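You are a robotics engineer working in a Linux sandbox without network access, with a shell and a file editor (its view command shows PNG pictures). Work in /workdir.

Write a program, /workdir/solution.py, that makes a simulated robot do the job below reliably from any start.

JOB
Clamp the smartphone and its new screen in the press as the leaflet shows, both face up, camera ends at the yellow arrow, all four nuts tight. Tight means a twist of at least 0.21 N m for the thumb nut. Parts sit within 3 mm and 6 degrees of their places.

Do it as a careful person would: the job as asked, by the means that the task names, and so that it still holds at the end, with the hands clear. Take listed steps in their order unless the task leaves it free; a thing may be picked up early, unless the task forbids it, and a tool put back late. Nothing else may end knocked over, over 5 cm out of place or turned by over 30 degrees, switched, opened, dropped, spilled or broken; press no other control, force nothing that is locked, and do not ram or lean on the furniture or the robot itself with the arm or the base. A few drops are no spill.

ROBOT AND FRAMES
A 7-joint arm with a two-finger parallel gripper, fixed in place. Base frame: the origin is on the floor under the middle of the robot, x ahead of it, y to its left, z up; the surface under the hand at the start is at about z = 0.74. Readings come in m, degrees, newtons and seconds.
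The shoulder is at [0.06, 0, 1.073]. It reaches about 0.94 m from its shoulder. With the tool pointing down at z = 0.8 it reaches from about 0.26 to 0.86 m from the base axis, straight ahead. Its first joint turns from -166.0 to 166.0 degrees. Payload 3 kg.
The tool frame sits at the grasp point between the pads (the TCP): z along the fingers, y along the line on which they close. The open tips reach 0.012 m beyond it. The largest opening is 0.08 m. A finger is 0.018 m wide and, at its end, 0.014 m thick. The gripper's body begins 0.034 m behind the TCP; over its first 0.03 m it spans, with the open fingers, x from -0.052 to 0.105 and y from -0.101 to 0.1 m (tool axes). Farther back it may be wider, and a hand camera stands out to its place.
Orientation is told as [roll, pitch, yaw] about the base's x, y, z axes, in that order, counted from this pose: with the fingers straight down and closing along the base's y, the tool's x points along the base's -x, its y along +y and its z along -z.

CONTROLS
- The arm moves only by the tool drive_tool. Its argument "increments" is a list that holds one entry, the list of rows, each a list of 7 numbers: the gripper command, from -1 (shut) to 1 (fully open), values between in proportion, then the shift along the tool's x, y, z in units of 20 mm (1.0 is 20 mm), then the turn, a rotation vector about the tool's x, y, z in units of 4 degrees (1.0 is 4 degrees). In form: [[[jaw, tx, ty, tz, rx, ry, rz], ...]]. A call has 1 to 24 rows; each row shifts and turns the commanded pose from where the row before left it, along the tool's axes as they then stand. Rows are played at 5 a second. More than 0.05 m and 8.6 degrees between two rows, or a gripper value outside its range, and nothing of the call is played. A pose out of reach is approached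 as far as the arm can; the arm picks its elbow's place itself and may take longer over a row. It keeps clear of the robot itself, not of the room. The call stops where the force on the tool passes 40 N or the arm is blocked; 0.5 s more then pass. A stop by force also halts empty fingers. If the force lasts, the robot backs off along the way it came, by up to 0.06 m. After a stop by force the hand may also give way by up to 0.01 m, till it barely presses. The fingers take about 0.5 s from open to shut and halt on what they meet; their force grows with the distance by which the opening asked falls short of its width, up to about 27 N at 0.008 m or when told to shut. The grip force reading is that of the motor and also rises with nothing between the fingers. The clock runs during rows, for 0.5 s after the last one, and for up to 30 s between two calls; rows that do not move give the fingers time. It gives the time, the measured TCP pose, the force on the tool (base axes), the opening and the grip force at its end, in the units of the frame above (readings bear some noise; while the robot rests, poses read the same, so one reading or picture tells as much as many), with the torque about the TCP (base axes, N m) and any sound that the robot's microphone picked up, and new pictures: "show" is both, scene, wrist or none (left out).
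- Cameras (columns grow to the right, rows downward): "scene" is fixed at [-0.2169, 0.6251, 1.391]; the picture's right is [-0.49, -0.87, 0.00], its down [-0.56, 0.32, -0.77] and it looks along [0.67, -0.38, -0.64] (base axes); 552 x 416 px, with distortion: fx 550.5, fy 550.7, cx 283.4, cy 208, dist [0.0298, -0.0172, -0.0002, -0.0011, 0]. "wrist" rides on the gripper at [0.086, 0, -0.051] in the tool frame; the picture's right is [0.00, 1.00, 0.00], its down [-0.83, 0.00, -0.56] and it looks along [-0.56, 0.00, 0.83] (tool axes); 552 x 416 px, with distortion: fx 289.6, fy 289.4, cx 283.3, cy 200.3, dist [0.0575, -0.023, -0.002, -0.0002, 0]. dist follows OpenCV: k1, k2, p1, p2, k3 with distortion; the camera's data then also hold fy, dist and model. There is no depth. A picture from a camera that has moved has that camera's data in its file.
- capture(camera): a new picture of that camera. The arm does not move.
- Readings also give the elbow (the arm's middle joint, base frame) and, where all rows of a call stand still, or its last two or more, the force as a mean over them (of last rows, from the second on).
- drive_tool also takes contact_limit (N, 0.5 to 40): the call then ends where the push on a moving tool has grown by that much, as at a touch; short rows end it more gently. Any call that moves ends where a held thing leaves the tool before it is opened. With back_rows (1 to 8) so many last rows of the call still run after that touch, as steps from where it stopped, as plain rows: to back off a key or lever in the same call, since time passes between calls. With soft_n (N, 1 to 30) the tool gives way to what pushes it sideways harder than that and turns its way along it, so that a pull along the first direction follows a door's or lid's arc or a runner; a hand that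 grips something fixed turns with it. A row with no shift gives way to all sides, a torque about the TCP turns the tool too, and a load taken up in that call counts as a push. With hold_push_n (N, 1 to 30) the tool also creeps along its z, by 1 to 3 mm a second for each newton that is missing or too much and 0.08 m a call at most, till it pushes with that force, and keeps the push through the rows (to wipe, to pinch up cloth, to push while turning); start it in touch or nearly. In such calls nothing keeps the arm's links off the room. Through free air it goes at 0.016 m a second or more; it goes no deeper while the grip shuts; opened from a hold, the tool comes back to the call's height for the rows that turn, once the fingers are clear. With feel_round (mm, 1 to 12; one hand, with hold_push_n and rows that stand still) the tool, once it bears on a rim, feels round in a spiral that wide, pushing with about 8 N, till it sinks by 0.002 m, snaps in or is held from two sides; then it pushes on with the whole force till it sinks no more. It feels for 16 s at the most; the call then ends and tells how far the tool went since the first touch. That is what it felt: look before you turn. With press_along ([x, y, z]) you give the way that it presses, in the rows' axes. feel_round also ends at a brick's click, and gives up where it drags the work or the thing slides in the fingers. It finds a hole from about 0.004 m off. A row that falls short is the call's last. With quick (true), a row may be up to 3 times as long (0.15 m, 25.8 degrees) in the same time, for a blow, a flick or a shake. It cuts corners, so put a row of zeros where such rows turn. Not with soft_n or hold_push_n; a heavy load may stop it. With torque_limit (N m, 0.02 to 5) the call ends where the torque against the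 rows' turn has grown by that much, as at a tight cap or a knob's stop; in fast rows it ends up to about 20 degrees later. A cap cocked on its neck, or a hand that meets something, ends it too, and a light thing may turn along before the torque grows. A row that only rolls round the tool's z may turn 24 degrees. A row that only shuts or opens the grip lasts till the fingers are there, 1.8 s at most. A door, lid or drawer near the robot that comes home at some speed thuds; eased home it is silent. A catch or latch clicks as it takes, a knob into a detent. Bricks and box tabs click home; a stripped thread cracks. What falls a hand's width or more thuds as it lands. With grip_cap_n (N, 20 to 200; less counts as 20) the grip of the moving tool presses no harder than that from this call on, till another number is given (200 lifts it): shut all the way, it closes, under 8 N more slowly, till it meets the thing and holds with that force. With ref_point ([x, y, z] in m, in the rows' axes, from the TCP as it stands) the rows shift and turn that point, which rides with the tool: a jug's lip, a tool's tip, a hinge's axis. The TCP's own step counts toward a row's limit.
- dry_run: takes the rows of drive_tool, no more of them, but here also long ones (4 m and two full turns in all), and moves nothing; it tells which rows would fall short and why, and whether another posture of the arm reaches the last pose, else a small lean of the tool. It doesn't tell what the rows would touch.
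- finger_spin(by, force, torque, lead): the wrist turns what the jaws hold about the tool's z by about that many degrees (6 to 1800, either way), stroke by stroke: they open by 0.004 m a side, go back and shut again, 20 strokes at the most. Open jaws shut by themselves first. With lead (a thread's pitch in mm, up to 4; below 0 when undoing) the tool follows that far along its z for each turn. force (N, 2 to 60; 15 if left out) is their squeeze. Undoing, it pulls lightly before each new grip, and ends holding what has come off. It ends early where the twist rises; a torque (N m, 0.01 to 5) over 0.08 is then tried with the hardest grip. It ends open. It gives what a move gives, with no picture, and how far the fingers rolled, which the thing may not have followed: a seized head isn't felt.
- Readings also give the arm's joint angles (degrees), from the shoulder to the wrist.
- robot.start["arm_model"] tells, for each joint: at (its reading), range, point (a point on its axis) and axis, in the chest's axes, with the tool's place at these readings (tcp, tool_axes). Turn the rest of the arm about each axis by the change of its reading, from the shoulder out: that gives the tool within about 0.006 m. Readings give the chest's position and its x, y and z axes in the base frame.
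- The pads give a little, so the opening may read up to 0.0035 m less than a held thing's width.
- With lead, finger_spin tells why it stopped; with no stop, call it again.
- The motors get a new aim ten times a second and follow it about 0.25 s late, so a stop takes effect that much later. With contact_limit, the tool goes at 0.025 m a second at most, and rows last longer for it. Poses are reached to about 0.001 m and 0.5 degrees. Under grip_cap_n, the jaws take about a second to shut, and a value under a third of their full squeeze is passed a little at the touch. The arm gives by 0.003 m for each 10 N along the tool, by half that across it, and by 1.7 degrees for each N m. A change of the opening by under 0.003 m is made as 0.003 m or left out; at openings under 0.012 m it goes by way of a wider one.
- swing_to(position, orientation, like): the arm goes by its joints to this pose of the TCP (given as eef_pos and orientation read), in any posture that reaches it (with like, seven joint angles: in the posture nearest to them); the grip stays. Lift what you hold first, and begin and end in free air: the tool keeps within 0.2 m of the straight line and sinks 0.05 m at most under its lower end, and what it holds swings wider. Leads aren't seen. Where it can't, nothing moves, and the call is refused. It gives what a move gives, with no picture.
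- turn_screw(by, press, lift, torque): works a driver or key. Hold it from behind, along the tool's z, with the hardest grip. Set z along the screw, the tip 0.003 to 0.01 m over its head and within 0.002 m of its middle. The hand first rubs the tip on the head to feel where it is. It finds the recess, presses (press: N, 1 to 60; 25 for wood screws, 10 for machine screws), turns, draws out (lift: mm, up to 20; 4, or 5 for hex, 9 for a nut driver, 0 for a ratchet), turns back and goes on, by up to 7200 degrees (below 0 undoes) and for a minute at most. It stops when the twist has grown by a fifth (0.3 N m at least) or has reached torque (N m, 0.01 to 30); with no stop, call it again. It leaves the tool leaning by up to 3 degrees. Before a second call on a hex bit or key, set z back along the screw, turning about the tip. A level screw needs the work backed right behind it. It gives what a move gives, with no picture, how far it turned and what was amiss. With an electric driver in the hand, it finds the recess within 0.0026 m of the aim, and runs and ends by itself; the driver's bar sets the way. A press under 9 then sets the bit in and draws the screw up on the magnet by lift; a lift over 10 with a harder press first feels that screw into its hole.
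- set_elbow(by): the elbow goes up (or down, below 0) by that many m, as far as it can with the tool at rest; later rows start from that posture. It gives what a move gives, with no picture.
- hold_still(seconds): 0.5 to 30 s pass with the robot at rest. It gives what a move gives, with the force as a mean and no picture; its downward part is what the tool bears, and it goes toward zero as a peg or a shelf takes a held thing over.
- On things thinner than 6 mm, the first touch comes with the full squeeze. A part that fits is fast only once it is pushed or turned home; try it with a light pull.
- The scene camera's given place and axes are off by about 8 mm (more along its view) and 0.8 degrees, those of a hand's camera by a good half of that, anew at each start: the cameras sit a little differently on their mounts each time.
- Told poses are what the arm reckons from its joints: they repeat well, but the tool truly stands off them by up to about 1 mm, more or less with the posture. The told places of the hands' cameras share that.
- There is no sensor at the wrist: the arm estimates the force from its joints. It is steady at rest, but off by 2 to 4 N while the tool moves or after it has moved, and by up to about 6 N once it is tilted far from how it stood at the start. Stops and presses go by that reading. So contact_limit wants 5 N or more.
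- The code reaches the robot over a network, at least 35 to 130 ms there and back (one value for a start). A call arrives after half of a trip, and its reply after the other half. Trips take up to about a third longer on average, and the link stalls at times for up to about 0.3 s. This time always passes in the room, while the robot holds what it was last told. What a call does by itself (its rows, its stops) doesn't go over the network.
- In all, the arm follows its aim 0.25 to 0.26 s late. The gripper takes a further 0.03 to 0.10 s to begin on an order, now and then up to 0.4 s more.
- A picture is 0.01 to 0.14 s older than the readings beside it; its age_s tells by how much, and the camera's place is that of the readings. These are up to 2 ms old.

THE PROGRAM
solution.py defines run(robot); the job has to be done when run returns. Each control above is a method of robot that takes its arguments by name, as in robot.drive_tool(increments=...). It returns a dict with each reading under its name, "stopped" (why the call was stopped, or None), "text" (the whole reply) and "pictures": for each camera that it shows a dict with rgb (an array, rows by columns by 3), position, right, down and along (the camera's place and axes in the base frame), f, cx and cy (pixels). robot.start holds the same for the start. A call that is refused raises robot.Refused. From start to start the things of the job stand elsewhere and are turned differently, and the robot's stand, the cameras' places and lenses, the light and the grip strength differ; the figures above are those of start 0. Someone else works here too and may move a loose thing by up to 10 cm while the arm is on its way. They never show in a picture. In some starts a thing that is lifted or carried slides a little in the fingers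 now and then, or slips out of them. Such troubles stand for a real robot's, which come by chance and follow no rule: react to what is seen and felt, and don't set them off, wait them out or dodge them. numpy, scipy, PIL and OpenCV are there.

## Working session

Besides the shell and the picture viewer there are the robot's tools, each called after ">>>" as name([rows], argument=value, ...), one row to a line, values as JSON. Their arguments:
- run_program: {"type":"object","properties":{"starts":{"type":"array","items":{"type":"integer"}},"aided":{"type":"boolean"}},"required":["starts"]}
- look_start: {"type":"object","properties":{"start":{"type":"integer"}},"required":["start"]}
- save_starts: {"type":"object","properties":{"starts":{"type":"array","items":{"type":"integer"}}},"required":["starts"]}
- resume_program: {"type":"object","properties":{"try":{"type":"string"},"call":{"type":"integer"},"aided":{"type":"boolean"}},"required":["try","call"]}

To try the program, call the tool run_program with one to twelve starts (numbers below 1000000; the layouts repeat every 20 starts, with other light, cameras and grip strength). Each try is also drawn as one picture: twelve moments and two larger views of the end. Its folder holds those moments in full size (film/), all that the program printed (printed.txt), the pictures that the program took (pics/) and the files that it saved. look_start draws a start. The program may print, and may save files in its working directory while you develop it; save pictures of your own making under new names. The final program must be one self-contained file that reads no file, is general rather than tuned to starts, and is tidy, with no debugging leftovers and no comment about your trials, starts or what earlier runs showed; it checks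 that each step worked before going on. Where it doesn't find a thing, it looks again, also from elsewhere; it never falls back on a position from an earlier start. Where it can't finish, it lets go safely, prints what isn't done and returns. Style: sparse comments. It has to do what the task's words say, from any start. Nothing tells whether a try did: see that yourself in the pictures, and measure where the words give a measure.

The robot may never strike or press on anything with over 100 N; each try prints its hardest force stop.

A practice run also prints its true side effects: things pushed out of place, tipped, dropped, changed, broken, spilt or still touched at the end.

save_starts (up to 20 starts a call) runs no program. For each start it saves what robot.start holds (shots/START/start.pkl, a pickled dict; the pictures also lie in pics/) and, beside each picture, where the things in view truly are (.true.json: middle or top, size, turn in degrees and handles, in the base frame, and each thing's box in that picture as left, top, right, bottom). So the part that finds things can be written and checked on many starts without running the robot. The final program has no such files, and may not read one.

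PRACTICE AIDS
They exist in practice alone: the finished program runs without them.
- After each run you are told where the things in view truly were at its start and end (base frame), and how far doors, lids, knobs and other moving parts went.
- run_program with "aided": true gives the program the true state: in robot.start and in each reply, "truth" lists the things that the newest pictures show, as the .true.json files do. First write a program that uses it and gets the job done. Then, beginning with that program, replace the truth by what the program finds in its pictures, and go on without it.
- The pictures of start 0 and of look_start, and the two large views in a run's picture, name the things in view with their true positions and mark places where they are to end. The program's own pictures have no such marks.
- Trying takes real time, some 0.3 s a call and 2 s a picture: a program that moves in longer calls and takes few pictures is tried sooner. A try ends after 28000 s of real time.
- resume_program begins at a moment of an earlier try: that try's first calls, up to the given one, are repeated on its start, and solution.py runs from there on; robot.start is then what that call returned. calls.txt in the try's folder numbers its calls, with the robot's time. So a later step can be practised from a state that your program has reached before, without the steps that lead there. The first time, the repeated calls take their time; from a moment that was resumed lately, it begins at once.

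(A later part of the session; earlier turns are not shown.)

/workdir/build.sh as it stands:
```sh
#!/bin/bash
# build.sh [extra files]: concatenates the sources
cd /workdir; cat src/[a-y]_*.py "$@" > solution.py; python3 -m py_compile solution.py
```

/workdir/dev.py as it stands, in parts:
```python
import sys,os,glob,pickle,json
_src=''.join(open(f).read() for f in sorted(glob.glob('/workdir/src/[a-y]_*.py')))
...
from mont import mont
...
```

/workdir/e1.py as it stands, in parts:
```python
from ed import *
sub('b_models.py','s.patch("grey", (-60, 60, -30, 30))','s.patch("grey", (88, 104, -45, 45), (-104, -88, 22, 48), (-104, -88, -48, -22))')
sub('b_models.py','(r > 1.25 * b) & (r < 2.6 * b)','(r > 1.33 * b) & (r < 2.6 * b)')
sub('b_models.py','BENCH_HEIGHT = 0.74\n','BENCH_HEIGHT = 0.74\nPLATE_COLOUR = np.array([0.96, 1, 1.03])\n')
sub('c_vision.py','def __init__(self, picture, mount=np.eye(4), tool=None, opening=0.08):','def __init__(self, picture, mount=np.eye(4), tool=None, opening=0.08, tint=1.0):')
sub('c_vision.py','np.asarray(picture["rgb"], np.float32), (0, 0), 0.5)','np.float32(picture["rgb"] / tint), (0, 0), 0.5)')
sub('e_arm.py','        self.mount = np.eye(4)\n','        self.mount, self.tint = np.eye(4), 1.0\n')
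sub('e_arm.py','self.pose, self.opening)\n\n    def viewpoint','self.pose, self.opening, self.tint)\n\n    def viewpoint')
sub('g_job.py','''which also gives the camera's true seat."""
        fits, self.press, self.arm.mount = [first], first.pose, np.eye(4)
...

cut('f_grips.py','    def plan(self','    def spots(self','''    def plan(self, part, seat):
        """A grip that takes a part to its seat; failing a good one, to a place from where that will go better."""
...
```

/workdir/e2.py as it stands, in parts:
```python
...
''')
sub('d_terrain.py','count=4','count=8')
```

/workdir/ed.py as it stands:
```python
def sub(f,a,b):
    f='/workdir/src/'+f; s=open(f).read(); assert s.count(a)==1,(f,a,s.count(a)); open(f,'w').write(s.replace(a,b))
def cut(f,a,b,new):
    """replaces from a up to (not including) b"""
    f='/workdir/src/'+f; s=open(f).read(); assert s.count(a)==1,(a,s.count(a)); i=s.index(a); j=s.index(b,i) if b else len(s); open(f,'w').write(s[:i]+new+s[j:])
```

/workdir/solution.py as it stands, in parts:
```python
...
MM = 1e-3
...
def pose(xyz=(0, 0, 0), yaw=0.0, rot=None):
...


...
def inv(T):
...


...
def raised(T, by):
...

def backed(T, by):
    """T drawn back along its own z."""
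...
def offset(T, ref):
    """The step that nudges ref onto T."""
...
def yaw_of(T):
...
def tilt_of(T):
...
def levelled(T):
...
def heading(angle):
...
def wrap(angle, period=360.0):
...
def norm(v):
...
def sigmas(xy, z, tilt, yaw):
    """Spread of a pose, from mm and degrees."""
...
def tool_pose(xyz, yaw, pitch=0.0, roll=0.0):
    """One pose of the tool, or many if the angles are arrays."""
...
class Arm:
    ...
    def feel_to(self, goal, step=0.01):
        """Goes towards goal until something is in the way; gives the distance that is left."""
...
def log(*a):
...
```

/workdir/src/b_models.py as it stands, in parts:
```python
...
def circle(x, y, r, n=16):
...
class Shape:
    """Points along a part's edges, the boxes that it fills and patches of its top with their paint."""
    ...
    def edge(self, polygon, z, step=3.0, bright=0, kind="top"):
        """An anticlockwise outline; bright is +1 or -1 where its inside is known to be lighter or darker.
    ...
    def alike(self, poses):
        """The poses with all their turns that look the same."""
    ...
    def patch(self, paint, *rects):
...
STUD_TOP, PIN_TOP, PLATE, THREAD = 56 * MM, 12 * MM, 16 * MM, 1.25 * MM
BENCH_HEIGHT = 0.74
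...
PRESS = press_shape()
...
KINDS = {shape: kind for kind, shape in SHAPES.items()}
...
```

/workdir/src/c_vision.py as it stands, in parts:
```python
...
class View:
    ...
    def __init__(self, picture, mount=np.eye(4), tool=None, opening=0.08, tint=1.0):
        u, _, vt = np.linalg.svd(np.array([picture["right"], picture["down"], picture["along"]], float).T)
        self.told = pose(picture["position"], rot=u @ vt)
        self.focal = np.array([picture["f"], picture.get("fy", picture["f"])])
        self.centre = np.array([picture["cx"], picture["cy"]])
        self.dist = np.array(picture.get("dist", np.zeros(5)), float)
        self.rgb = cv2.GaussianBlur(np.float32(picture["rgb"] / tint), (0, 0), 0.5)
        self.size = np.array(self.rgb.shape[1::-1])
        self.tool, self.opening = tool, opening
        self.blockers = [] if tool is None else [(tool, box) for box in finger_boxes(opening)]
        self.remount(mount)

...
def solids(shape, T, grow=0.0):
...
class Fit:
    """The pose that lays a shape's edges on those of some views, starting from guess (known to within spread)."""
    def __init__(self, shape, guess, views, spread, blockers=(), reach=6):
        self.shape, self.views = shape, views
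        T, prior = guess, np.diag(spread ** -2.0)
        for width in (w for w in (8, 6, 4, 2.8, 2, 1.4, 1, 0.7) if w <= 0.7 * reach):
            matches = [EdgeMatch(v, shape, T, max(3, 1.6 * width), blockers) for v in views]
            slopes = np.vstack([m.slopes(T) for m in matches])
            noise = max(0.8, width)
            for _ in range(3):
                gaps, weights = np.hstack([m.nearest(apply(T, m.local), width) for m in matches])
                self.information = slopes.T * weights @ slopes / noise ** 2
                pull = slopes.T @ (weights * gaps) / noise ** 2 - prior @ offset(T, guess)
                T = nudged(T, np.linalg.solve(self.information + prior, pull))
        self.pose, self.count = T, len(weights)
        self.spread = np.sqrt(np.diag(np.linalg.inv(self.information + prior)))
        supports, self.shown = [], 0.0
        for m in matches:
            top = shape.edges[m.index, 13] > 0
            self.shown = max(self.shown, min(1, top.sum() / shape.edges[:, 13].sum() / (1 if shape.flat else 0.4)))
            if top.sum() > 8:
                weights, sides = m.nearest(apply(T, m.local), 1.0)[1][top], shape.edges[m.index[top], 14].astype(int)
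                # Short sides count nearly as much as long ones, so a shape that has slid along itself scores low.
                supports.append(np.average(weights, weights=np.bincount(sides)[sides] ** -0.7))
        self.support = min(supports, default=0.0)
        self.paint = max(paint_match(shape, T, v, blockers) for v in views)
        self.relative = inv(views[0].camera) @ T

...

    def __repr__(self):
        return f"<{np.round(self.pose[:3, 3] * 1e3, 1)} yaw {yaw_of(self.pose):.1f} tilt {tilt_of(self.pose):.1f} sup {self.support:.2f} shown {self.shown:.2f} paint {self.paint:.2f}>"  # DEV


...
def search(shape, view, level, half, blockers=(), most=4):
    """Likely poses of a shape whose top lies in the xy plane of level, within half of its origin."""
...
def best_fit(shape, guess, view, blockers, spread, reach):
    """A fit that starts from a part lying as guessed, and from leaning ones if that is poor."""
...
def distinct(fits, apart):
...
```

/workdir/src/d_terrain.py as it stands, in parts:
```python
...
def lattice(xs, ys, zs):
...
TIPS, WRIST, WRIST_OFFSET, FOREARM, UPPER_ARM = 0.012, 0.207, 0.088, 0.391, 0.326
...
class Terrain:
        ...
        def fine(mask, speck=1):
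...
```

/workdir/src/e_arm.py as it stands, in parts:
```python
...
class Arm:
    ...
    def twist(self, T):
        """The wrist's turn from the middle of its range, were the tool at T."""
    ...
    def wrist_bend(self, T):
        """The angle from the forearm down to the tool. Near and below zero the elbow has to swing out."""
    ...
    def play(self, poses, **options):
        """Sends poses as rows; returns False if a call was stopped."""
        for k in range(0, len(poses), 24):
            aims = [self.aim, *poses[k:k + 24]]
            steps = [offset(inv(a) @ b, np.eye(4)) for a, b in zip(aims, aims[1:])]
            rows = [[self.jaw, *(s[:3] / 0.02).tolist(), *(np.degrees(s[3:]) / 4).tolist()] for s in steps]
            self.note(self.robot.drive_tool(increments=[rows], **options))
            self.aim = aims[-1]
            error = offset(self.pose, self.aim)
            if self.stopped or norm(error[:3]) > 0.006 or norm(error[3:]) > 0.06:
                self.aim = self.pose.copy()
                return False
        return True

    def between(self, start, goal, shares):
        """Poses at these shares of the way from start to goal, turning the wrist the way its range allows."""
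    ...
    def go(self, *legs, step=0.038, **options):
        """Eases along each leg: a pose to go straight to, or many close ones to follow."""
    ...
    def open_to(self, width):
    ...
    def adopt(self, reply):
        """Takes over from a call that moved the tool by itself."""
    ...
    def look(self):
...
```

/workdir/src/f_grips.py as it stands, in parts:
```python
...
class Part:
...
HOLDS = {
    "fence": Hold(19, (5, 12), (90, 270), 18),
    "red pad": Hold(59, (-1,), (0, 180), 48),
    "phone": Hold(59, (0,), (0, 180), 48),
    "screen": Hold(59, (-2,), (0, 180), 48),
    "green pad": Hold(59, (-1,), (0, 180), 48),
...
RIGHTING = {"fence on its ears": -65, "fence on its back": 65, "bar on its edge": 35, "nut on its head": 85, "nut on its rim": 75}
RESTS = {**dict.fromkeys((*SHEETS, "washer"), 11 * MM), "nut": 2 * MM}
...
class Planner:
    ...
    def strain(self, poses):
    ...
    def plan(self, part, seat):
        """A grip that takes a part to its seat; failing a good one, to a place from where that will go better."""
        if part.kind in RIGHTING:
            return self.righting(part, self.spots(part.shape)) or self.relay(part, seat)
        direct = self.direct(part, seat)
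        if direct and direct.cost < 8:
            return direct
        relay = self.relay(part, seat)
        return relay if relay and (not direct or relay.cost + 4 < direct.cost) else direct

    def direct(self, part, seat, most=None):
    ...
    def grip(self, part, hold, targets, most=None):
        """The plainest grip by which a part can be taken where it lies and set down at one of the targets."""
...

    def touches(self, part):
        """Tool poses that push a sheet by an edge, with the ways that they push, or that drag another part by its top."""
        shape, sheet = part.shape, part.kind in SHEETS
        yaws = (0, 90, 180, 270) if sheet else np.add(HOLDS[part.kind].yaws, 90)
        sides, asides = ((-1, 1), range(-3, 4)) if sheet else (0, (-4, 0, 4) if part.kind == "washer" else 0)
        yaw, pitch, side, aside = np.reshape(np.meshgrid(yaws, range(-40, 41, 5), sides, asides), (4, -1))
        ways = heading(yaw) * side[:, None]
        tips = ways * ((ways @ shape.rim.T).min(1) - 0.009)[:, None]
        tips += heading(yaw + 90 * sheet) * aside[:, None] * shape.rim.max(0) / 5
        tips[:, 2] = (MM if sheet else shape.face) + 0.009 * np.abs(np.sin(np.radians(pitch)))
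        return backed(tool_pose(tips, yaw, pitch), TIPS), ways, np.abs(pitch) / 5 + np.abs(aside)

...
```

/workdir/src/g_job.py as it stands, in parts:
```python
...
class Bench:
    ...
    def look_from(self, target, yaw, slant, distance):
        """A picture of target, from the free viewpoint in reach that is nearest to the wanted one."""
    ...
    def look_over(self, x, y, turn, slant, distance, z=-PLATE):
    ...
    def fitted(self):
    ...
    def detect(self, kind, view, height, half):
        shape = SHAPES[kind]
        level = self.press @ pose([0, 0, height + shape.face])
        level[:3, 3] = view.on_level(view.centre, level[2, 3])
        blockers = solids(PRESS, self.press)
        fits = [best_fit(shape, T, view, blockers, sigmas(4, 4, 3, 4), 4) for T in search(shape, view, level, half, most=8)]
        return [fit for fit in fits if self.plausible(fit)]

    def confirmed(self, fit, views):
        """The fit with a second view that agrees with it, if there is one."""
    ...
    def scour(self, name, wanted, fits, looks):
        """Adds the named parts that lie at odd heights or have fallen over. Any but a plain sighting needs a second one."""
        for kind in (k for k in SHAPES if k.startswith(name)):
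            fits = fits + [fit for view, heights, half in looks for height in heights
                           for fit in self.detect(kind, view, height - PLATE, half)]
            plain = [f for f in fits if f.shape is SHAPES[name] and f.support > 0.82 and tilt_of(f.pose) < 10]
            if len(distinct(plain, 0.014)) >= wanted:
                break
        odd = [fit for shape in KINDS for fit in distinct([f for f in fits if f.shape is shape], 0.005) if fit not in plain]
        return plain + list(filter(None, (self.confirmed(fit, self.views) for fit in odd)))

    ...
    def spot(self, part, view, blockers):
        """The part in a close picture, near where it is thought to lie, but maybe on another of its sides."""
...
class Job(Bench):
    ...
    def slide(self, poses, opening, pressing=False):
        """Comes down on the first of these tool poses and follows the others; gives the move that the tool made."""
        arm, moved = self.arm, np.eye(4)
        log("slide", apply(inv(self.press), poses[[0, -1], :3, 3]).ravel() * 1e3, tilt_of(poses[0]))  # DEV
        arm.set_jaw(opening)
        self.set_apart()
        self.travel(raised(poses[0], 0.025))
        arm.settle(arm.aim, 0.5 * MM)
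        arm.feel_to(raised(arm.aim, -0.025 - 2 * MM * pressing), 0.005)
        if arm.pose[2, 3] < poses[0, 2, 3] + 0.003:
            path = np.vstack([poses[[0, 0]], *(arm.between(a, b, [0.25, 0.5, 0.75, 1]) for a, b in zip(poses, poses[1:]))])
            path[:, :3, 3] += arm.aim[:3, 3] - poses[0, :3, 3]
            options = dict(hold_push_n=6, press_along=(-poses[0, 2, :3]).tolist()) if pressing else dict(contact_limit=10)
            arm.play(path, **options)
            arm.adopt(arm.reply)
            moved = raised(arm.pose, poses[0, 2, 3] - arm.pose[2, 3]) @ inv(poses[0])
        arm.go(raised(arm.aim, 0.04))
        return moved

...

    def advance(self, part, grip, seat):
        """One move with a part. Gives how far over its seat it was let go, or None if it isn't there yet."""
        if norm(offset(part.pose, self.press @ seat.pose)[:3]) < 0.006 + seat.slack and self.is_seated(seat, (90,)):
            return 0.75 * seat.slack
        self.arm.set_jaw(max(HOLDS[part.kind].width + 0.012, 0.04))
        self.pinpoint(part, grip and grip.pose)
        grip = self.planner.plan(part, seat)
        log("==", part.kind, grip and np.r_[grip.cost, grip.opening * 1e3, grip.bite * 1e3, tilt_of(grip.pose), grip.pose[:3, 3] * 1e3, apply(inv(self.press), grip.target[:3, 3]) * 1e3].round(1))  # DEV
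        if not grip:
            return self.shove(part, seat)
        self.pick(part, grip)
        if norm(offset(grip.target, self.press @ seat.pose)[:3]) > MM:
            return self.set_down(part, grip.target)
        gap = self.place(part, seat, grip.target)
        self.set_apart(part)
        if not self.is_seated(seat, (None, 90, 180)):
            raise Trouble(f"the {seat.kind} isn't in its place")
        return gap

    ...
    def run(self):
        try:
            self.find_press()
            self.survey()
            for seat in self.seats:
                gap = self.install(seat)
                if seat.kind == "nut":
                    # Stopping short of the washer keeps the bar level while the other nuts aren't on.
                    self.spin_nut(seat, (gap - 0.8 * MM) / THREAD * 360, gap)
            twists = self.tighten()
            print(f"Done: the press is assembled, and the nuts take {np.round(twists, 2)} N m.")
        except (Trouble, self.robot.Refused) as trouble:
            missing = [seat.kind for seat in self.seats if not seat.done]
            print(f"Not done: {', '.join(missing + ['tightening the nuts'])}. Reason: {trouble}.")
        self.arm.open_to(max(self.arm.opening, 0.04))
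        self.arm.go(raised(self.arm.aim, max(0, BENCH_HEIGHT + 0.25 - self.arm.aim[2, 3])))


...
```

```bash
cd /workdir && grep " pull \| spin " runs/025_start59/dev.txt | cut -c1-170; python3 t21.py 025_start59; grep " pull \| spin \|twist" runs/015_start32/dev.txt | cut -c1-200 | tail -12; ls x_*.py; ls runs | tr '\n' ' ' | cut -c1-700
```

```text
335 spin 1742.1483 900.0 None
336 spin 842.1483 842.0 None
365 spin 1809.905 900.0 None
366 spin 909.905 900.0 None
396 spin 1592.788 900.0 None
397 spin 692.788 693.0 None
452 spin 1493.4194 900.0 None
453 spin 593.4194 593.0 None
460 spin 260 260.0 None
465 spin 260 260.0 None
470 spin 260 260.0 None
476 spin 260 260.0 None
482 spin 260 260.0 None
491 spin 260 260.0 None
498 spin 260 260.0 None
504 spin 260 260.0 None
509 spin 260 59.0 it turns too hard, or the strokes slip, at about 0.35 N m
514 spin 260 71.0 it turns too hard, or the strokes slip, at about 0.36 N m
518 spin 260 260.0 None
523 spin 260 199.0 it turns too hard, or the strokes slip, at about 0.37 N m
623 pull 0.097 [11.66 13.94 19.8  12.01] [28.3 25.8 28.8 24.3]
723 pull 0.1255 [13.95 13.52 17.52 11.38] [24.45 29.45 31.95 27.95]
025_start59 idle 0.111 0.073 40
[ 9  4 -5 13 14 13 14 14 -1  2 33 21  6  8] [ 2  2 -2 -2 -2  2  2  2  0 -2 -2  2  2  2] 22.9
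[10  4  1 19 19 18 15 10 -9 27 22 24 13  4] [ 2  2 -2 -2 -2  2  2  2 -2 -2  0  2  2  2] 22.9
[19 19 25 24 31 22 20  8  1  6 16 28  8 32] [-2 -2 -2 -2 -2  2  2  4  2 -2 -2 -2 -2 -2] 22.9
[ 9  0 -3 29 17 14 12 14 -5 15 25  7 11  5] [ 6  2 -2 -2  2  6  6  2 -2 -2  2  6  6  2] 23.0
[17 12 17  8 30 22 18 10  6  9 17 20 24  7] [ 2  2  0 -2 -2  2  2  2  0 -2 -2  2  2  2] 23.1
[21 13 -2 20 29 33 13  1 -1 27 21 20 13  3] [ 2  2 -2 -2  0  2  2  2 -2 -2 -2  2  2  2] 23.0
[14 39 28 17  5 10 19 22 25 19 11  8 20 30] [-2 -2  2  2  2 -2 -2  0  2  2  2 -2 -2 -2] 22.9
[12  4  0 37 22 13  4  4 -3 31 26 19  3  9] [ 2  2 -2 -2  2  2  2  2 -2 -2  2  2  2  2] 22.9
337 spin 1405.1732 900.0 None
338 spin 505.1732 505.0 None
364 spin 1515.6717 900.0 None
365 spin 615.6717 616.0 None
389 spin 1584.943 900.0 None
390 spin 684.943 685.0 None
414 spin 1609.6706 900.0 None
415 spin 709.6706 710.0 None
x_dev.py
x_drop.py
x_extra.py
x_find.py
x_peek.py
x_pinch.py
x_probe.py
x_quick.py
x_rec.py
x_res.py
x_spin.py
x_state.py
x_survey.py
002_start1 003_start0 004_start0 005_start0 006_start22 006_start24 006_start27 006_start29 006_start32 006_start35 007_start27 008_start20 009_start20 010_start20 011_start20 012_start20 013_start20 014_start20 015_start22 015_start24 015_start27 015_start32 016_start41 016_start43 016_start51 016_start57 017_start43 018_start43 019_start55 020_start42 020_start45 020_start46 020_start48 020_start49 020_start55 021_start53 021_start54 021_start56 021_start58 021_start59 021_start69 022_start69 023_start69 024_start49 024_start55 024_start58 024_start59 025_start59 025_start60 025_start64 025_start67 026_start59 027_start59 028_start69 029_start54 030_start69 031_start70 031_start72 031_star
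```

```bash
cd /workdir && cat x_spin.py; tail -30 runs/027_start59/dev.txt | cut -c1-200; tail -12 runs/026_start59/dev.txt | cut -c1-200; tail -25 runs/014_start20/dev.txt | cut -c1-160
```

```text
def run(robot):
    robot.start["pictures"]=robot.capture(camera="wrist")["pictures"]; a=Arm(robot); P=pose([.5173,.3557,.756],-45)
    def truth(k):
        t=robot.capture(camera='scene').get('truth',[])+robot.capture(camera='wrist').get('truth',[])
        x,y=STUDS[k]; c=apply(P,[x*MM,y*MM,0])
        return [round(q['yaw']) for q in t if q['name'] in('thumb nut',) and norm(q['centre'][:2]-c[:2])<.01][:1]
    def at(k,z):
        x,y=STUDS[k]; T=tool_pose(apply(P,[x*MM,y*MM,z*MM]),190)
        a.jaw=.05; a.go(raised(a.aim,.04),raised(T,.04),T); a.settle(T,.4*MM,.5)
    def roll(deg,n,label):
        out=[]
        for i in range(n):
            T=a.aim@pose(yaw=deg); a.play([T,T,T]); out.append(f"{a.reply['torque'][2]:.2f}")
        print(label,' '.join(out),'yaw',round(tool_yaw(a.pose),1),round(tool_yaw(a.aim),1),a.reply['grasp_force'],a.opening,a.force)
    import pickle
    out={}
    def sweep(name,n,steps=10):
        rows=[]
        for j in range(n):
            for d in (4,-4):
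                for i in range(steps):
                    T=a.aim@pose(yaw=d); a.play([T,T]); rows.append((d,tool_yaw(a.pose),a.reply['torque'][2],*a.force))
        out[name]=np.array(rows)
    at(3,51); print(truth(3))
    a.go(a.aim@pose(yaw=60))
    sweep('free',5)
    a.open_to(0,5)
    sweep('held',7); print(truth(3))
    a.open_to(.042,3)
    pickle.dump(out,open('out.pkl','wb'))
18 yaws [-60.0, -63.0, 166.0, 146.0]
25 stroke 8 True None 0.0272
32 stroke 8 True None 0.0272
39 stroke 8 True None 0.027
46 stroke 8 True None 0.027
51 yaws [-60.0, -63.0, 165.0, 146.0]
61 stroke 23.5 True None 0.0272
69 stroke 23.5 True None 0.0272
77 stroke 23.5 True None 0.0272
87 stroke 23.5 True None 0.0268
92 yaws [-60.0, -63.0, 165.0, 146.0]
100 stroke 23.5 True None 0.0272
108 stroke 23.5 True None 0.0272
117 stroke 23.5 True None 0.0272
125 stroke 23.5 True None 0.0272
130 yaws [-60.0, -63.0, 165.0, 146.0]
137 stroke 25 True None 0.0268
146 stroke 25 True None 0.0272
156 stroke 25 True None 0.0272
165 stroke 25 True None 0.0272
170 yaws [-60.0, -63.0, 165.0, 146.0]
  File "solution.py", line 1600, in run
    dev_main(Rec(robot))
    ~~~~~~~~^^^^^^^^^^^^
  File "solution.py", line 1630, in dev_main
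    J = resumed(robot, 17)
  File "solution.py", line 1619, in resumed
    J.find_press()
    ~~~~~~~~~~~~^^
  File "solution.py", line 1127, in find_press
    raise Trouble("the press wasn't found")
<run_path>.Trouble: the press wasn't found
tail: cannot open 'runs/014_start20/dev.txt' for reading: No such file or directory
```

```bash
cd /workdir && cp -r src src_bak3 && python3 - <<'E'
from ed import *
sub('c_vision.py','''
    def __repr__(self):
''','''    def __repr__(self):  # DEV
''')
sub('g_job.py','arm.feel_to(raised(arm.aim, -0.025 - 2 * MM * pressing), 0.005)','arm.feel_to(raised(arm.aim, -0.025 - 2 * MM * pressing), 0.0025)')
E
cat > final.sh <<'E'
#!/bin/bash
cd /workdir; cat src/[a-y]_*.py | grep -v "# DEV$" > solution.py; python3 -m py_compile solution.py
E
chmod +x final.sh; ./final.sh; wc solution.py; awk 'length>120{print FILENAME":"FNR": "length}' solution.py | wc -l; python3 - <<'E'
import ast,re,collections
s=open('/workdir/solution.py').read(); t=ast.parse(s)
words=collections.Counter(re.findall(r'\w+',s))
names=set()
for n in ast.walk(t):
    if isinstance(n,(ast.FunctionDef,ast.ClassDef)): names.add(n.name)
    if isinstance(n,ast.Name) and isinstance(n.ctx,ast.Store): names.add(n.id)
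    if isinstance(n,ast.alias): names.add(n.asname or n.name)
print('once',[n for n in names if words[n]<2])
st={n.attr for n in ast.walk(t) if isinstance(n,ast.Attribute) and isinstance(n.ctx,ast.Store)}
ld={n.attr for n in ast.walk(t) if isinstance(n,ast.Attribute) and isinstance(n.ctx,ast.Load)}
print('attrs',st-ld)
for f in ast.walk(t):
    if isinstance(f,ast.FunctionDef):
        a={x.arg for x in f.args.args}|{n.id for n in ast.walk(f) if isinstance(n,ast.Name) and isinstance(n.ctx,ast.Store)}
        u={n.id for n in ast.walk(f) if isinstance(n,ast.Name) and isinstance(n.ctx,ast.Load)}
        if a-u-{'_'}: print(f.name,a-u-{'_'})
E
grep -n "log(" solution.py; for f in src/*.py; do awk 'length>120 && !/# DEV$/{print substr(FILENAME,5,1)":"FNR": "$0}' $f; done
```

```text
 1714 10836 86405 solution.py
29
once []
attrs {'count', 'tool', 'spread'}
touches {'self'}
328:        return (least > 0.68 * most) & (most > 65) & (np.abs(np.log(most / np.median(most))) < 0.45)
b:95:     return s.patch("grey", (88, 104, -45, 45), (-104, -88, 22, 48), (-104, -88, -48, -22)).patch("gold", (-96, -93, -3, 3))
b:170:     s = Shape(14, circle(0, 0, 14.1), 0).edge(circle(0, 0, 14.1, 32), 9.3, 9).edge(circle(0, 0, 14.1, 20), 0.3, 9, kind="foot")
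d:27:     one = np.vstack([lattice(xs, np.linspace(0, 14, 6), [12]), lattice(xs, [14.5], [4, -4]), lattice([-9, 9], [0, 7], [4, -6]),
e:42:         corner = np.arccos(np.clip((x * x + z * z + FOREARM ** 2 - UPPER_ARM ** 2) / (2 * FOREARM * np.hypot(x, z)), -1, 1))
f:68: RIGHTING = {"fence on its ears": -65, "fence on its back": 65, "bar on its edge": 35, "nut on its head": 85, "nut on its rim": 75}
f:92:         return np.maximum(np.abs(self.arm.twist(poses)) - 90, 0) / 30 + np.maximum(5 - self.arm.wrist_bend(poses), 0) / 3
f:133:         targets = np.array([T @ turned for T in shape.alike(spots)] if shape.period else shape.alike([T @ turned for T in spots]))
f:134:         grips = (self.grip(part, hold, list(raised(targets, rise))) for rise in np.arange(3) * shape.radius / 4 if spots)
f:145:                 best = min(filter(None, [best, *self.grips(part, hold, targets, index, opening)]), key=lambda g: g.cost, default=None)
f:172:         """Tool poses that push a sheet by an edge, with the ways that they push, or that drag another part by its top."""
f:184:         """Tool poses that slide a part towards the nearest place where it can be gripped; a sheet stays on its rails."""
f:218:         paths = np.array([backed(tool_pose(tips - back * heading(angle), angle + yaw, pitch), TIPS) for back in (0.028, 0.014, 0)])
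f:221:         cost = np.abs(wrap(angle - wanted, 180)) / 30 + np.abs(pitch) / 10 + (np.abs(aside) + landing) / 0.004 + self.strain(paths[0])
f:228:         return self.grip(part, HOLDS[part.kind], [part.pose], 800) if part.kind in RIGHTING else self.direct(part, seat, 800)
f:259:         poses[:, :3, 3] = np.c_[np.interp(index, marks, corners[:, 0]), np.interp(index, marks, corners[:, 1]), 0 * index]
g:47:         return distinct([Fit(PRESS, T, [view], sigmas(5, 6, 0.5, 3)) for T in search(PRESS, view, level, (0.9, 0.9))], 0.05)
g:120:         fits = [best_fit(shape, T, view, blockers, sigmas(4, 4, 3, 4), 4) for T in search(shape, view, level, half, most=8)]
g:132:         """Adds the named parts that lie at odd heights or have fallen over. Any but a plain sighting needs a second one."""
g:139:         odd = [fit for shape in KINDS for fit in distinct([f for f in fits if f.shape is shape], 0.005) if fit not in plain]
g:148:         found = {kind: [fit for view in views for fit in self.detect(kind, view, RESTS.get(kind, 0) - PLATE, (0.3, 0.25))]
g:162:             self.loose += [Part(KINDS[f.shape], levelled(f.pose) if tilt_of(f.pose) < 6 else f.pose) for f in fits[:wanted[kind]]]
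g:192:             fit = self.spot(part, views[0], blockers) if len(views) == 1 else Fit(shape, T, views, sigmas(4, 4, 3, 2), blockers, 9)
g:238:             path = np.vstack([poses[[0, 0]], *(arm.between(a, b, [0.25, 0.5, 0.75, 1]) for a, b in zip(poses, poses[1:]))])
g:240:             options = dict(hold_push_n=6, press_along=(-poses[0, 2, :3]).tolist()) if pressing else dict(contact_limit=10)
g:333:             others = [f for f in others if f.paint > 0.5 and f.shown > 0.7 * fit.shown and f.support > fit.support + 0.05]
g:356:         blockers = [b for p in [Part(part.kind, arm.pose @ self.held)] + self.fitted() for b in solids(p.shape, p.pose, MM)]
g:370:             arm.adopt(self.robot.drive_tool(increments=[[[arm.jaw, 0, 0, 0, 0, 0, 0]] * 5], hold_push_n=10, feel_round=3,
g:407:             view = self.arm.look() if turn is None else self.look_over(*seat.pose[:2, 3], turn, 15, 0.17, seat.pose[2, 3])
g:411:             if (fit.support > 0.5 and fit.paint > 0.6 and norm(error[:2]) < 2.5 * MM and error[2] < seat.slack + 2.5 * MM
```

```bash
cd /workdir && python3 - <<'E'
from ed import *
b='b_models.py'
sub(b,'''    return s.patch("grey", (88, 104, -45, 45), (-104, -88, 22, 48), (-104, -88, -48, -22)).patch("gold", (-96, -93, -3, 3))''',
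'''    s.patch("grey", (88, 104, -45, 45), (-104, -88, 22, 48), (-104, -88, -48, -22))
    return s.patch("gold", (-96, -93, -3, 3))''')
sub(b,'''    s = Shape(14, circle(0, 0, 14.1), 0).edge(circle(0, 0, 14.1, 32), 9.3, 9).edge(circle(0, 0, 14.1, 20), 0.3, 9, kind="foot")
''','''    s = Shape(14, circle(0, 0, 14.1), 0)
    s.edge(circle(0, 0, 14.1, 32), 9.3, 9).edge(circle(0, 0, 14.1, 20), 0.3, 9, kind="foot")
''')
c='c_vision.py'
sub(c,'''        self.tool, self.opening = tool, opening
''','''        self.tool, self.opening = tool, opening  # DEV
''')
sub(c,'''        self.pose, self.count = T, len(weights)
        self.spread = np.sqrt(np.diag(np.linalg.inv(self.information + prior)))
        supports, self.shown = [], 0.0
''','''        self.pose, self.shown, supports = T, 0.0, []
''')
sub('d_terrain.py','''    one = np.vstack([lattice(xs, np.linspace(0, 14, 6), [12]), lattice(xs, [14.5], [4, -4]), lattice([-9, 9], [0, 7], [4, -6]),
                     lattice(xs, [17], [-12]), lattice(xs, [21], [-22]), lattice(xs, [25], [-32])]) * MM''',
'''    one = np.vstack([lattice(xs, np.linspace(0, 14, 6), [12]), lattice(xs, [14.5], [4, -4]),
                     lattice([-9, 9], [0, 7], [4, -6]), lattice(xs, [17], [-12]), lattice(xs, [21], [-22]),
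                     lattice(xs, [25], [-32])]) * MM''')
sub('e_arm.py','''        corner = np.arccos(np.clip((x * x + z * z + FOREARM ** 2 - UPPER_ARM ** 2) / (2 * FOREARM * np.hypot(x, z)), -1, 1))
        return np.degrees(np.arctan2(x, -z) - corner - lean) - 12''','''        cosine = (x * x + z * z + FOREARM ** 2 - UPPER_ARM ** 2) / (2 * FOREARM * np.hypot(x, z))
        return np.degrees(np.arctan2(x, -z) - np.arccos(np.clip(cosine, -1, 1)) - lean) - 12''')
f='f_grips.py'
sub(f,'''RIGHTING = {"fence on its ears": -65, "fence on its back": 65, "bar on its edge": 35, "nut on its head": 85, "nut on its rim": 75}''',
'''RIGHTING = {"fence on its ears": -65, "fence on its back": 65, "bar on its edge": 35,
            "nut on its head": 85, "nut on its rim": 75}''')
sub(f,'''        return np.maximum(np.abs(self.arm.twist(poses)) - 90, 0) / 30 + np.maximum(5 - self.arm.wrist_bend(poses), 0) / 3''',
'''        twist, bend = self.arm.twist(poses), self.arm.wrist_bend(poses)
        return np.maximum(np.abs(twist) - 90, 0) / 30 + np.maximum(5 - bend, 0) / 3''')
sub(f,'''        targets = np.array([T @ turned for T in shape.alike(spots)] if shape.period else shape.alike([T @ turned for T in spots]))
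        grips = (self.grip(part, hold, list(raised(targets, rise))) for rise in np.arange(3) * shape.radius / 4 if spots)
''','''        places = [T @ turned for T in shape.alike(spots)] if shape.period else shape.alike([T @ turned for T in spots])
        grips = (self.grip(part, hold, [raised(T, rise) for T in places]) for rise in np.arange(3) * shape.radius / 4)
''')
sub(f,'''                best = min(filter(None, [best, *self.grips(part, hold, targets, index, opening)]), key=lambda g: g.cost, default=None)''',
'''                grips = [best, *self.grips(part, hold, targets, index, opening)]
                best = min(filter(None, grips), key=lambda g: g.cost, default=None)''')
sub(f,'''    def touches(self, part):
        """Tool poses that push a sheet by an edge, with the ways that they push, or that drag another part by its top."""''',
'''    @staticmethod
    def touches(part):
        """Tool poses that push a sheet by an edge, or drag another part by its top, with their ways and costs."""''')
sub(f,'''"""Tool poses that slide a part towards the nearest place where it can be gripped; a sheet stays on its rails."""''',
'''"""Tool poses that slide a part to the nearest place where it can be gripped; a sheet stays on its rails."""''')
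sub(f,'''        paths = np.array([backed(tool_pose(tips - back * heading(angle), angle + yaw, pitch), TIPS) for back in (0.028, 0.014, 0)])''',
'''        paths = np.array([backed(tool_pose(tips - back * heading(angle), angle + yaw, pitch), TIPS)
                          for back in (0.028, 0.014, 0)])''')
sub(f,'''        cost = np.abs(wrap(angle - wanted, 180)) / 30 + np.abs(pitch) / 10 + (np.abs(aside) + landing) / 0.004 + self.strain(paths[0])
        return paths[:, np.where(fine, cost, np.inf).argmin()] if fine.any() else None''',
'''        cost = np.abs(wrap(angle - wanted, 180)) / 30 + np.abs(pitch) / 10 + (np.abs(aside) + landing) / 0.004
        return paths[:, np.where(fine, cost + self.strain(paths[0]), np.inf).argmin()] if fine.any() else None''')
sub(f,'''        return self.grip(part, HOLDS[part.kind], [part.pose], 800) if part.kind in RIGHTING else self.direct(part, seat, 800)''',
'''        if part.kind in RIGHTING:
            return self.grip(part, HOLDS[part.kind], [part.pose], 800)
        return self.direct(part, seat, 800)''')
sub(f,'''        poses[:, :3, 3] = np.c_[np.interp(index, marks, corners[:, 0]), np.interp(index, marks, corners[:, 1]), 0 * index]''',
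'''        poses[:, :3, 3] = np.transpose([np.interp(index, marks, axis) for axis in corners.T]) * [1, 1, 0]''')
g='g_job.py'
sub(g,'''        return distinct([Fit(PRESS, T, [view], sigmas(5, 6, 0.5, 3)) for T in search(PRESS, view, level, (0.9, 0.9))], 0.05)''',
'''        guesses = search(PRESS, view, level, (0.9, 0.9))
        return distinct([Fit(PRESS, T, [view], sigmas(5, 6, 0.5, 3)) for T in guesses], 0.05)''')
sub(g,'''        blockers = solids(PRESS, self.press)
        fits = [best_fit(shape, T, view, blockers, sigmas(4, 4, 3, 4), 4) for T in search(shape, view, level, half, most=8)]''',
'''        guesses = search(shape, view, level, half, most=8)
        fits = [best_fit(shape, T, view, solids(PRESS, self.press), sigmas(4, 4, 3, 4), 4) for T in guesses]''')
sub(g,'''"""Adds the named parts that lie at odd heights or have fallen over. Any but a plain sighting needs a second one."""''',
'''"""Adds the named parts that lie at odd heights or have fallen over; an odd sighting needs a second one."""''')
sub(g,'''        odd = [fit for shape in KINDS for fit in distinct([f for f in fits if f.shape is shape], 0.005) if fit not in plain]
        return plain + list(filter(None, (self.confirmed(fit, self.views) for fit in odd)))''',
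'''        fits = [fit for shape in KINDS for fit in distinct([f for f in fits if f.shape is shape], 0.005)]
        return plain + list(filter(None, (self.confirmed(fit, self.views) for fit in fits if fit not in plain)))''')
sub(g,'''        found = {kind: [fit for view in views for fit in self.detect(kind, view, RESTS.get(kind, 0) - PLATE, (0.3, 0.25))]''',
'''        found = {kind: [fit for view in views for fit in self.detect(kind, view, RESTS.get(kind, 0), (0.3, 0.25))]''')
sub(g,'self.detect(kind, view, height - PLATE, half)','self.detect(kind, view, height, half)')
sub(g,'level = self.press @ pose([0, 0, height + shape.face])','level = self.press @ pose([0, 0, height - PLATE + shape.face])')
sub(g,'''            self.loose += [Part(KINDS[f.shape], levelled(f.pose) if tilt_of(f.pose) < 6 else f.pose) for f in fits[:wanted[kind]]]''',
'''            for fit in fits[:wanted[kind]]:
                self.loose.append(Part(KINDS[fit.shape], levelled(fit.pose) if tilt_of(fit.pose) < 6 else fit.pose))''')
sub(g,'''            fit = self.spot(part, views[0], blockers) if len(views) == 1 else Fit(shape, T, views, sigmas(4, 4, 3, 2), blockers, 9)''',
'''            if len(views) == 1:
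                fit = self.spot(part, views[0], blockers)
            else:
                fit = Fit(shape, T, views, sigmas(4, 4, 3, 2), blockers, 9)''')
sub(g,'''            path = np.vstack([poses[[0, 0]], *(arm.between(a, b, [0.25, 0.5, 0.75, 1]) for a, b in zip(poses, poses[1:]))])
''','''            legs = [arm.between(a, b, [0.25, 0.5, 0.75, 1]) for a, b in zip(poses, poses[1:])]
            path = np.vstack([poses[[0, 0]], *legs])
''')
sub(g,'''            options = dict(hold_push_n=6, press_along=(-poses[0, 2, :3]).tolist()) if pressing else dict(contact_limit=10)
            arm.play(path, **options)
''','''            if pressing:
                arm.play(path, hold_push_n=6, press_along=(-poses[0, 2, :3]).tolist())
            else:
                arm.play(path, contact_limit=10)
''')
sub(g,'''            others = [f for f in others if f.paint > 0.5 and f.shown > 0.7 * fit.shown and f.support > fit.support + 0.05]
            fit = max(others, key''','''            better = [f for f in others if f.support > fit.support + 0.05 and f.shown > 0.7 * fit.shown]
            fit = max((f for f in better if f.paint > 0.5), key''')
sub(g,'''        blockers = [b for p in [Part(part.kind, arm.pose @ self.held)] + self.fitted() for b in solids(p.shape, p.pose, MM)]
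''','''        parts = [Part(part.kind, arm.pose @ self.held), *self.fitted()]
        blockers = [b for p in parts for b in solids(p.shape, p.pose, MM)]
''')
sub(g,'''            arm.adopt(self.robot.drive_tool(increments=[[[arm.jaw, 0, 0, 0, 0, 0, 0]] * 5], hold_push_n=10, feel_round=3,
                                            press_along=(-arm.pose[2, :3]).tolist()))
''','''            arm.play([arm.aim] * 5, hold_push_n=10, feel_round=3, press_along=(-arm.pose[2, :3]).tolist())
            arm.adopt(arm.reply)
''')
cut(g,'''            view = self.arm.look() if turn is None else self.look_over(*seat.pose''','''    def advance(''','''            view = self.arm.look() if turn is None else self.look_from(T[:3, 3], yaw_of(self.press) + turn, 15, 0.17)
            fit = Fit(seat.shape, guess, [view], sigmas(2, 2, 2, 2), blockers)
            error = offset(fit.pose, T)
            log("seated", fit, error * 1e3)  # DEV
            near = max(norm(error[:2]), error[2] - seat.slack) < 2.5 * MM
            straight = np.degrees(norm(error[3:])) < (2 if seat.shape.period else 5)
            if fit.support > 0.5 and fit.paint > 0.6 and near and straight:
                return True
        return False

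''')
sub(g,'''        self.arm.open_to(max(self.arm.opening, 0.04))
        self.arm.go(raised(self.arm.aim, max(0, BENCH_HEIGHT + 0.25 - self.arm.aim[2, 3])))
''','''        with suppress(self.robot.Refused):
            self.arm.open_to(max(self.arm.opening, 0.04))
            self.arm.go(raised(self.arm.aim, max(0, BENCH_HEIGHT + 0.25 - self.arm.aim[2, 3])))
''')
E
./final.sh; awk 'length>120{print FNR": "length}' solution.py; grep -n -B3 -A4 "^def paint_match" solution.py; grep -n "look_over" solution.py | cut -c1-140
```

```text
489-        return self.support > 0.55 and self.paint > 0.6
490-
491-
492:def paint_match(shape, T, view, blockers=()):
493-    shares = []
494-    for paint, patch in shape.patches.items():
495-        points = apply(T, patch)
496-        points = points[view.shows(points, blockers)]
1243:    def look_over(self, x, y, turn, slant, distance, z=-PLATE):
1271:            view = self.look_over(0, 0, turn, slant, distance, 0.02)
1345:        wide = [self.look_over(x, 0, 90, 0, 0.5) for x in (-0.05, -0.18)]
1346:        views = [self.look_over(x, y, turn, 0, 0.36) for x, y in ((-0.3, -0.05), (-0.06, -0.12), (0.2, -0.05))]
1353:                      for view in (wide[0], self.look_over(0, 0, turn, 10 + 10 * effort, 0.26))]
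1355:                looks.append((self.look_over(x, y, turn, 15, 0.25), (0, 0.015), (0.2, 0.16)))
```

```bash
cd /workdir && python3 - <<'E'
from ed import *
sub('e_arm.py','''rows = [[self.jaw, *(s[:3] / 0.02).tolist(), *(np.degrees(s[3:]) / 4).tolist()] for s in steps]''','''rows = [np.r_[self.jaw, s[:3] / 0.02, np.degrees(s[3:]) / 4].round(6).tolist() for s in steps]''')
E
./build.sh x_dev.py
```

```text
(no output)
```

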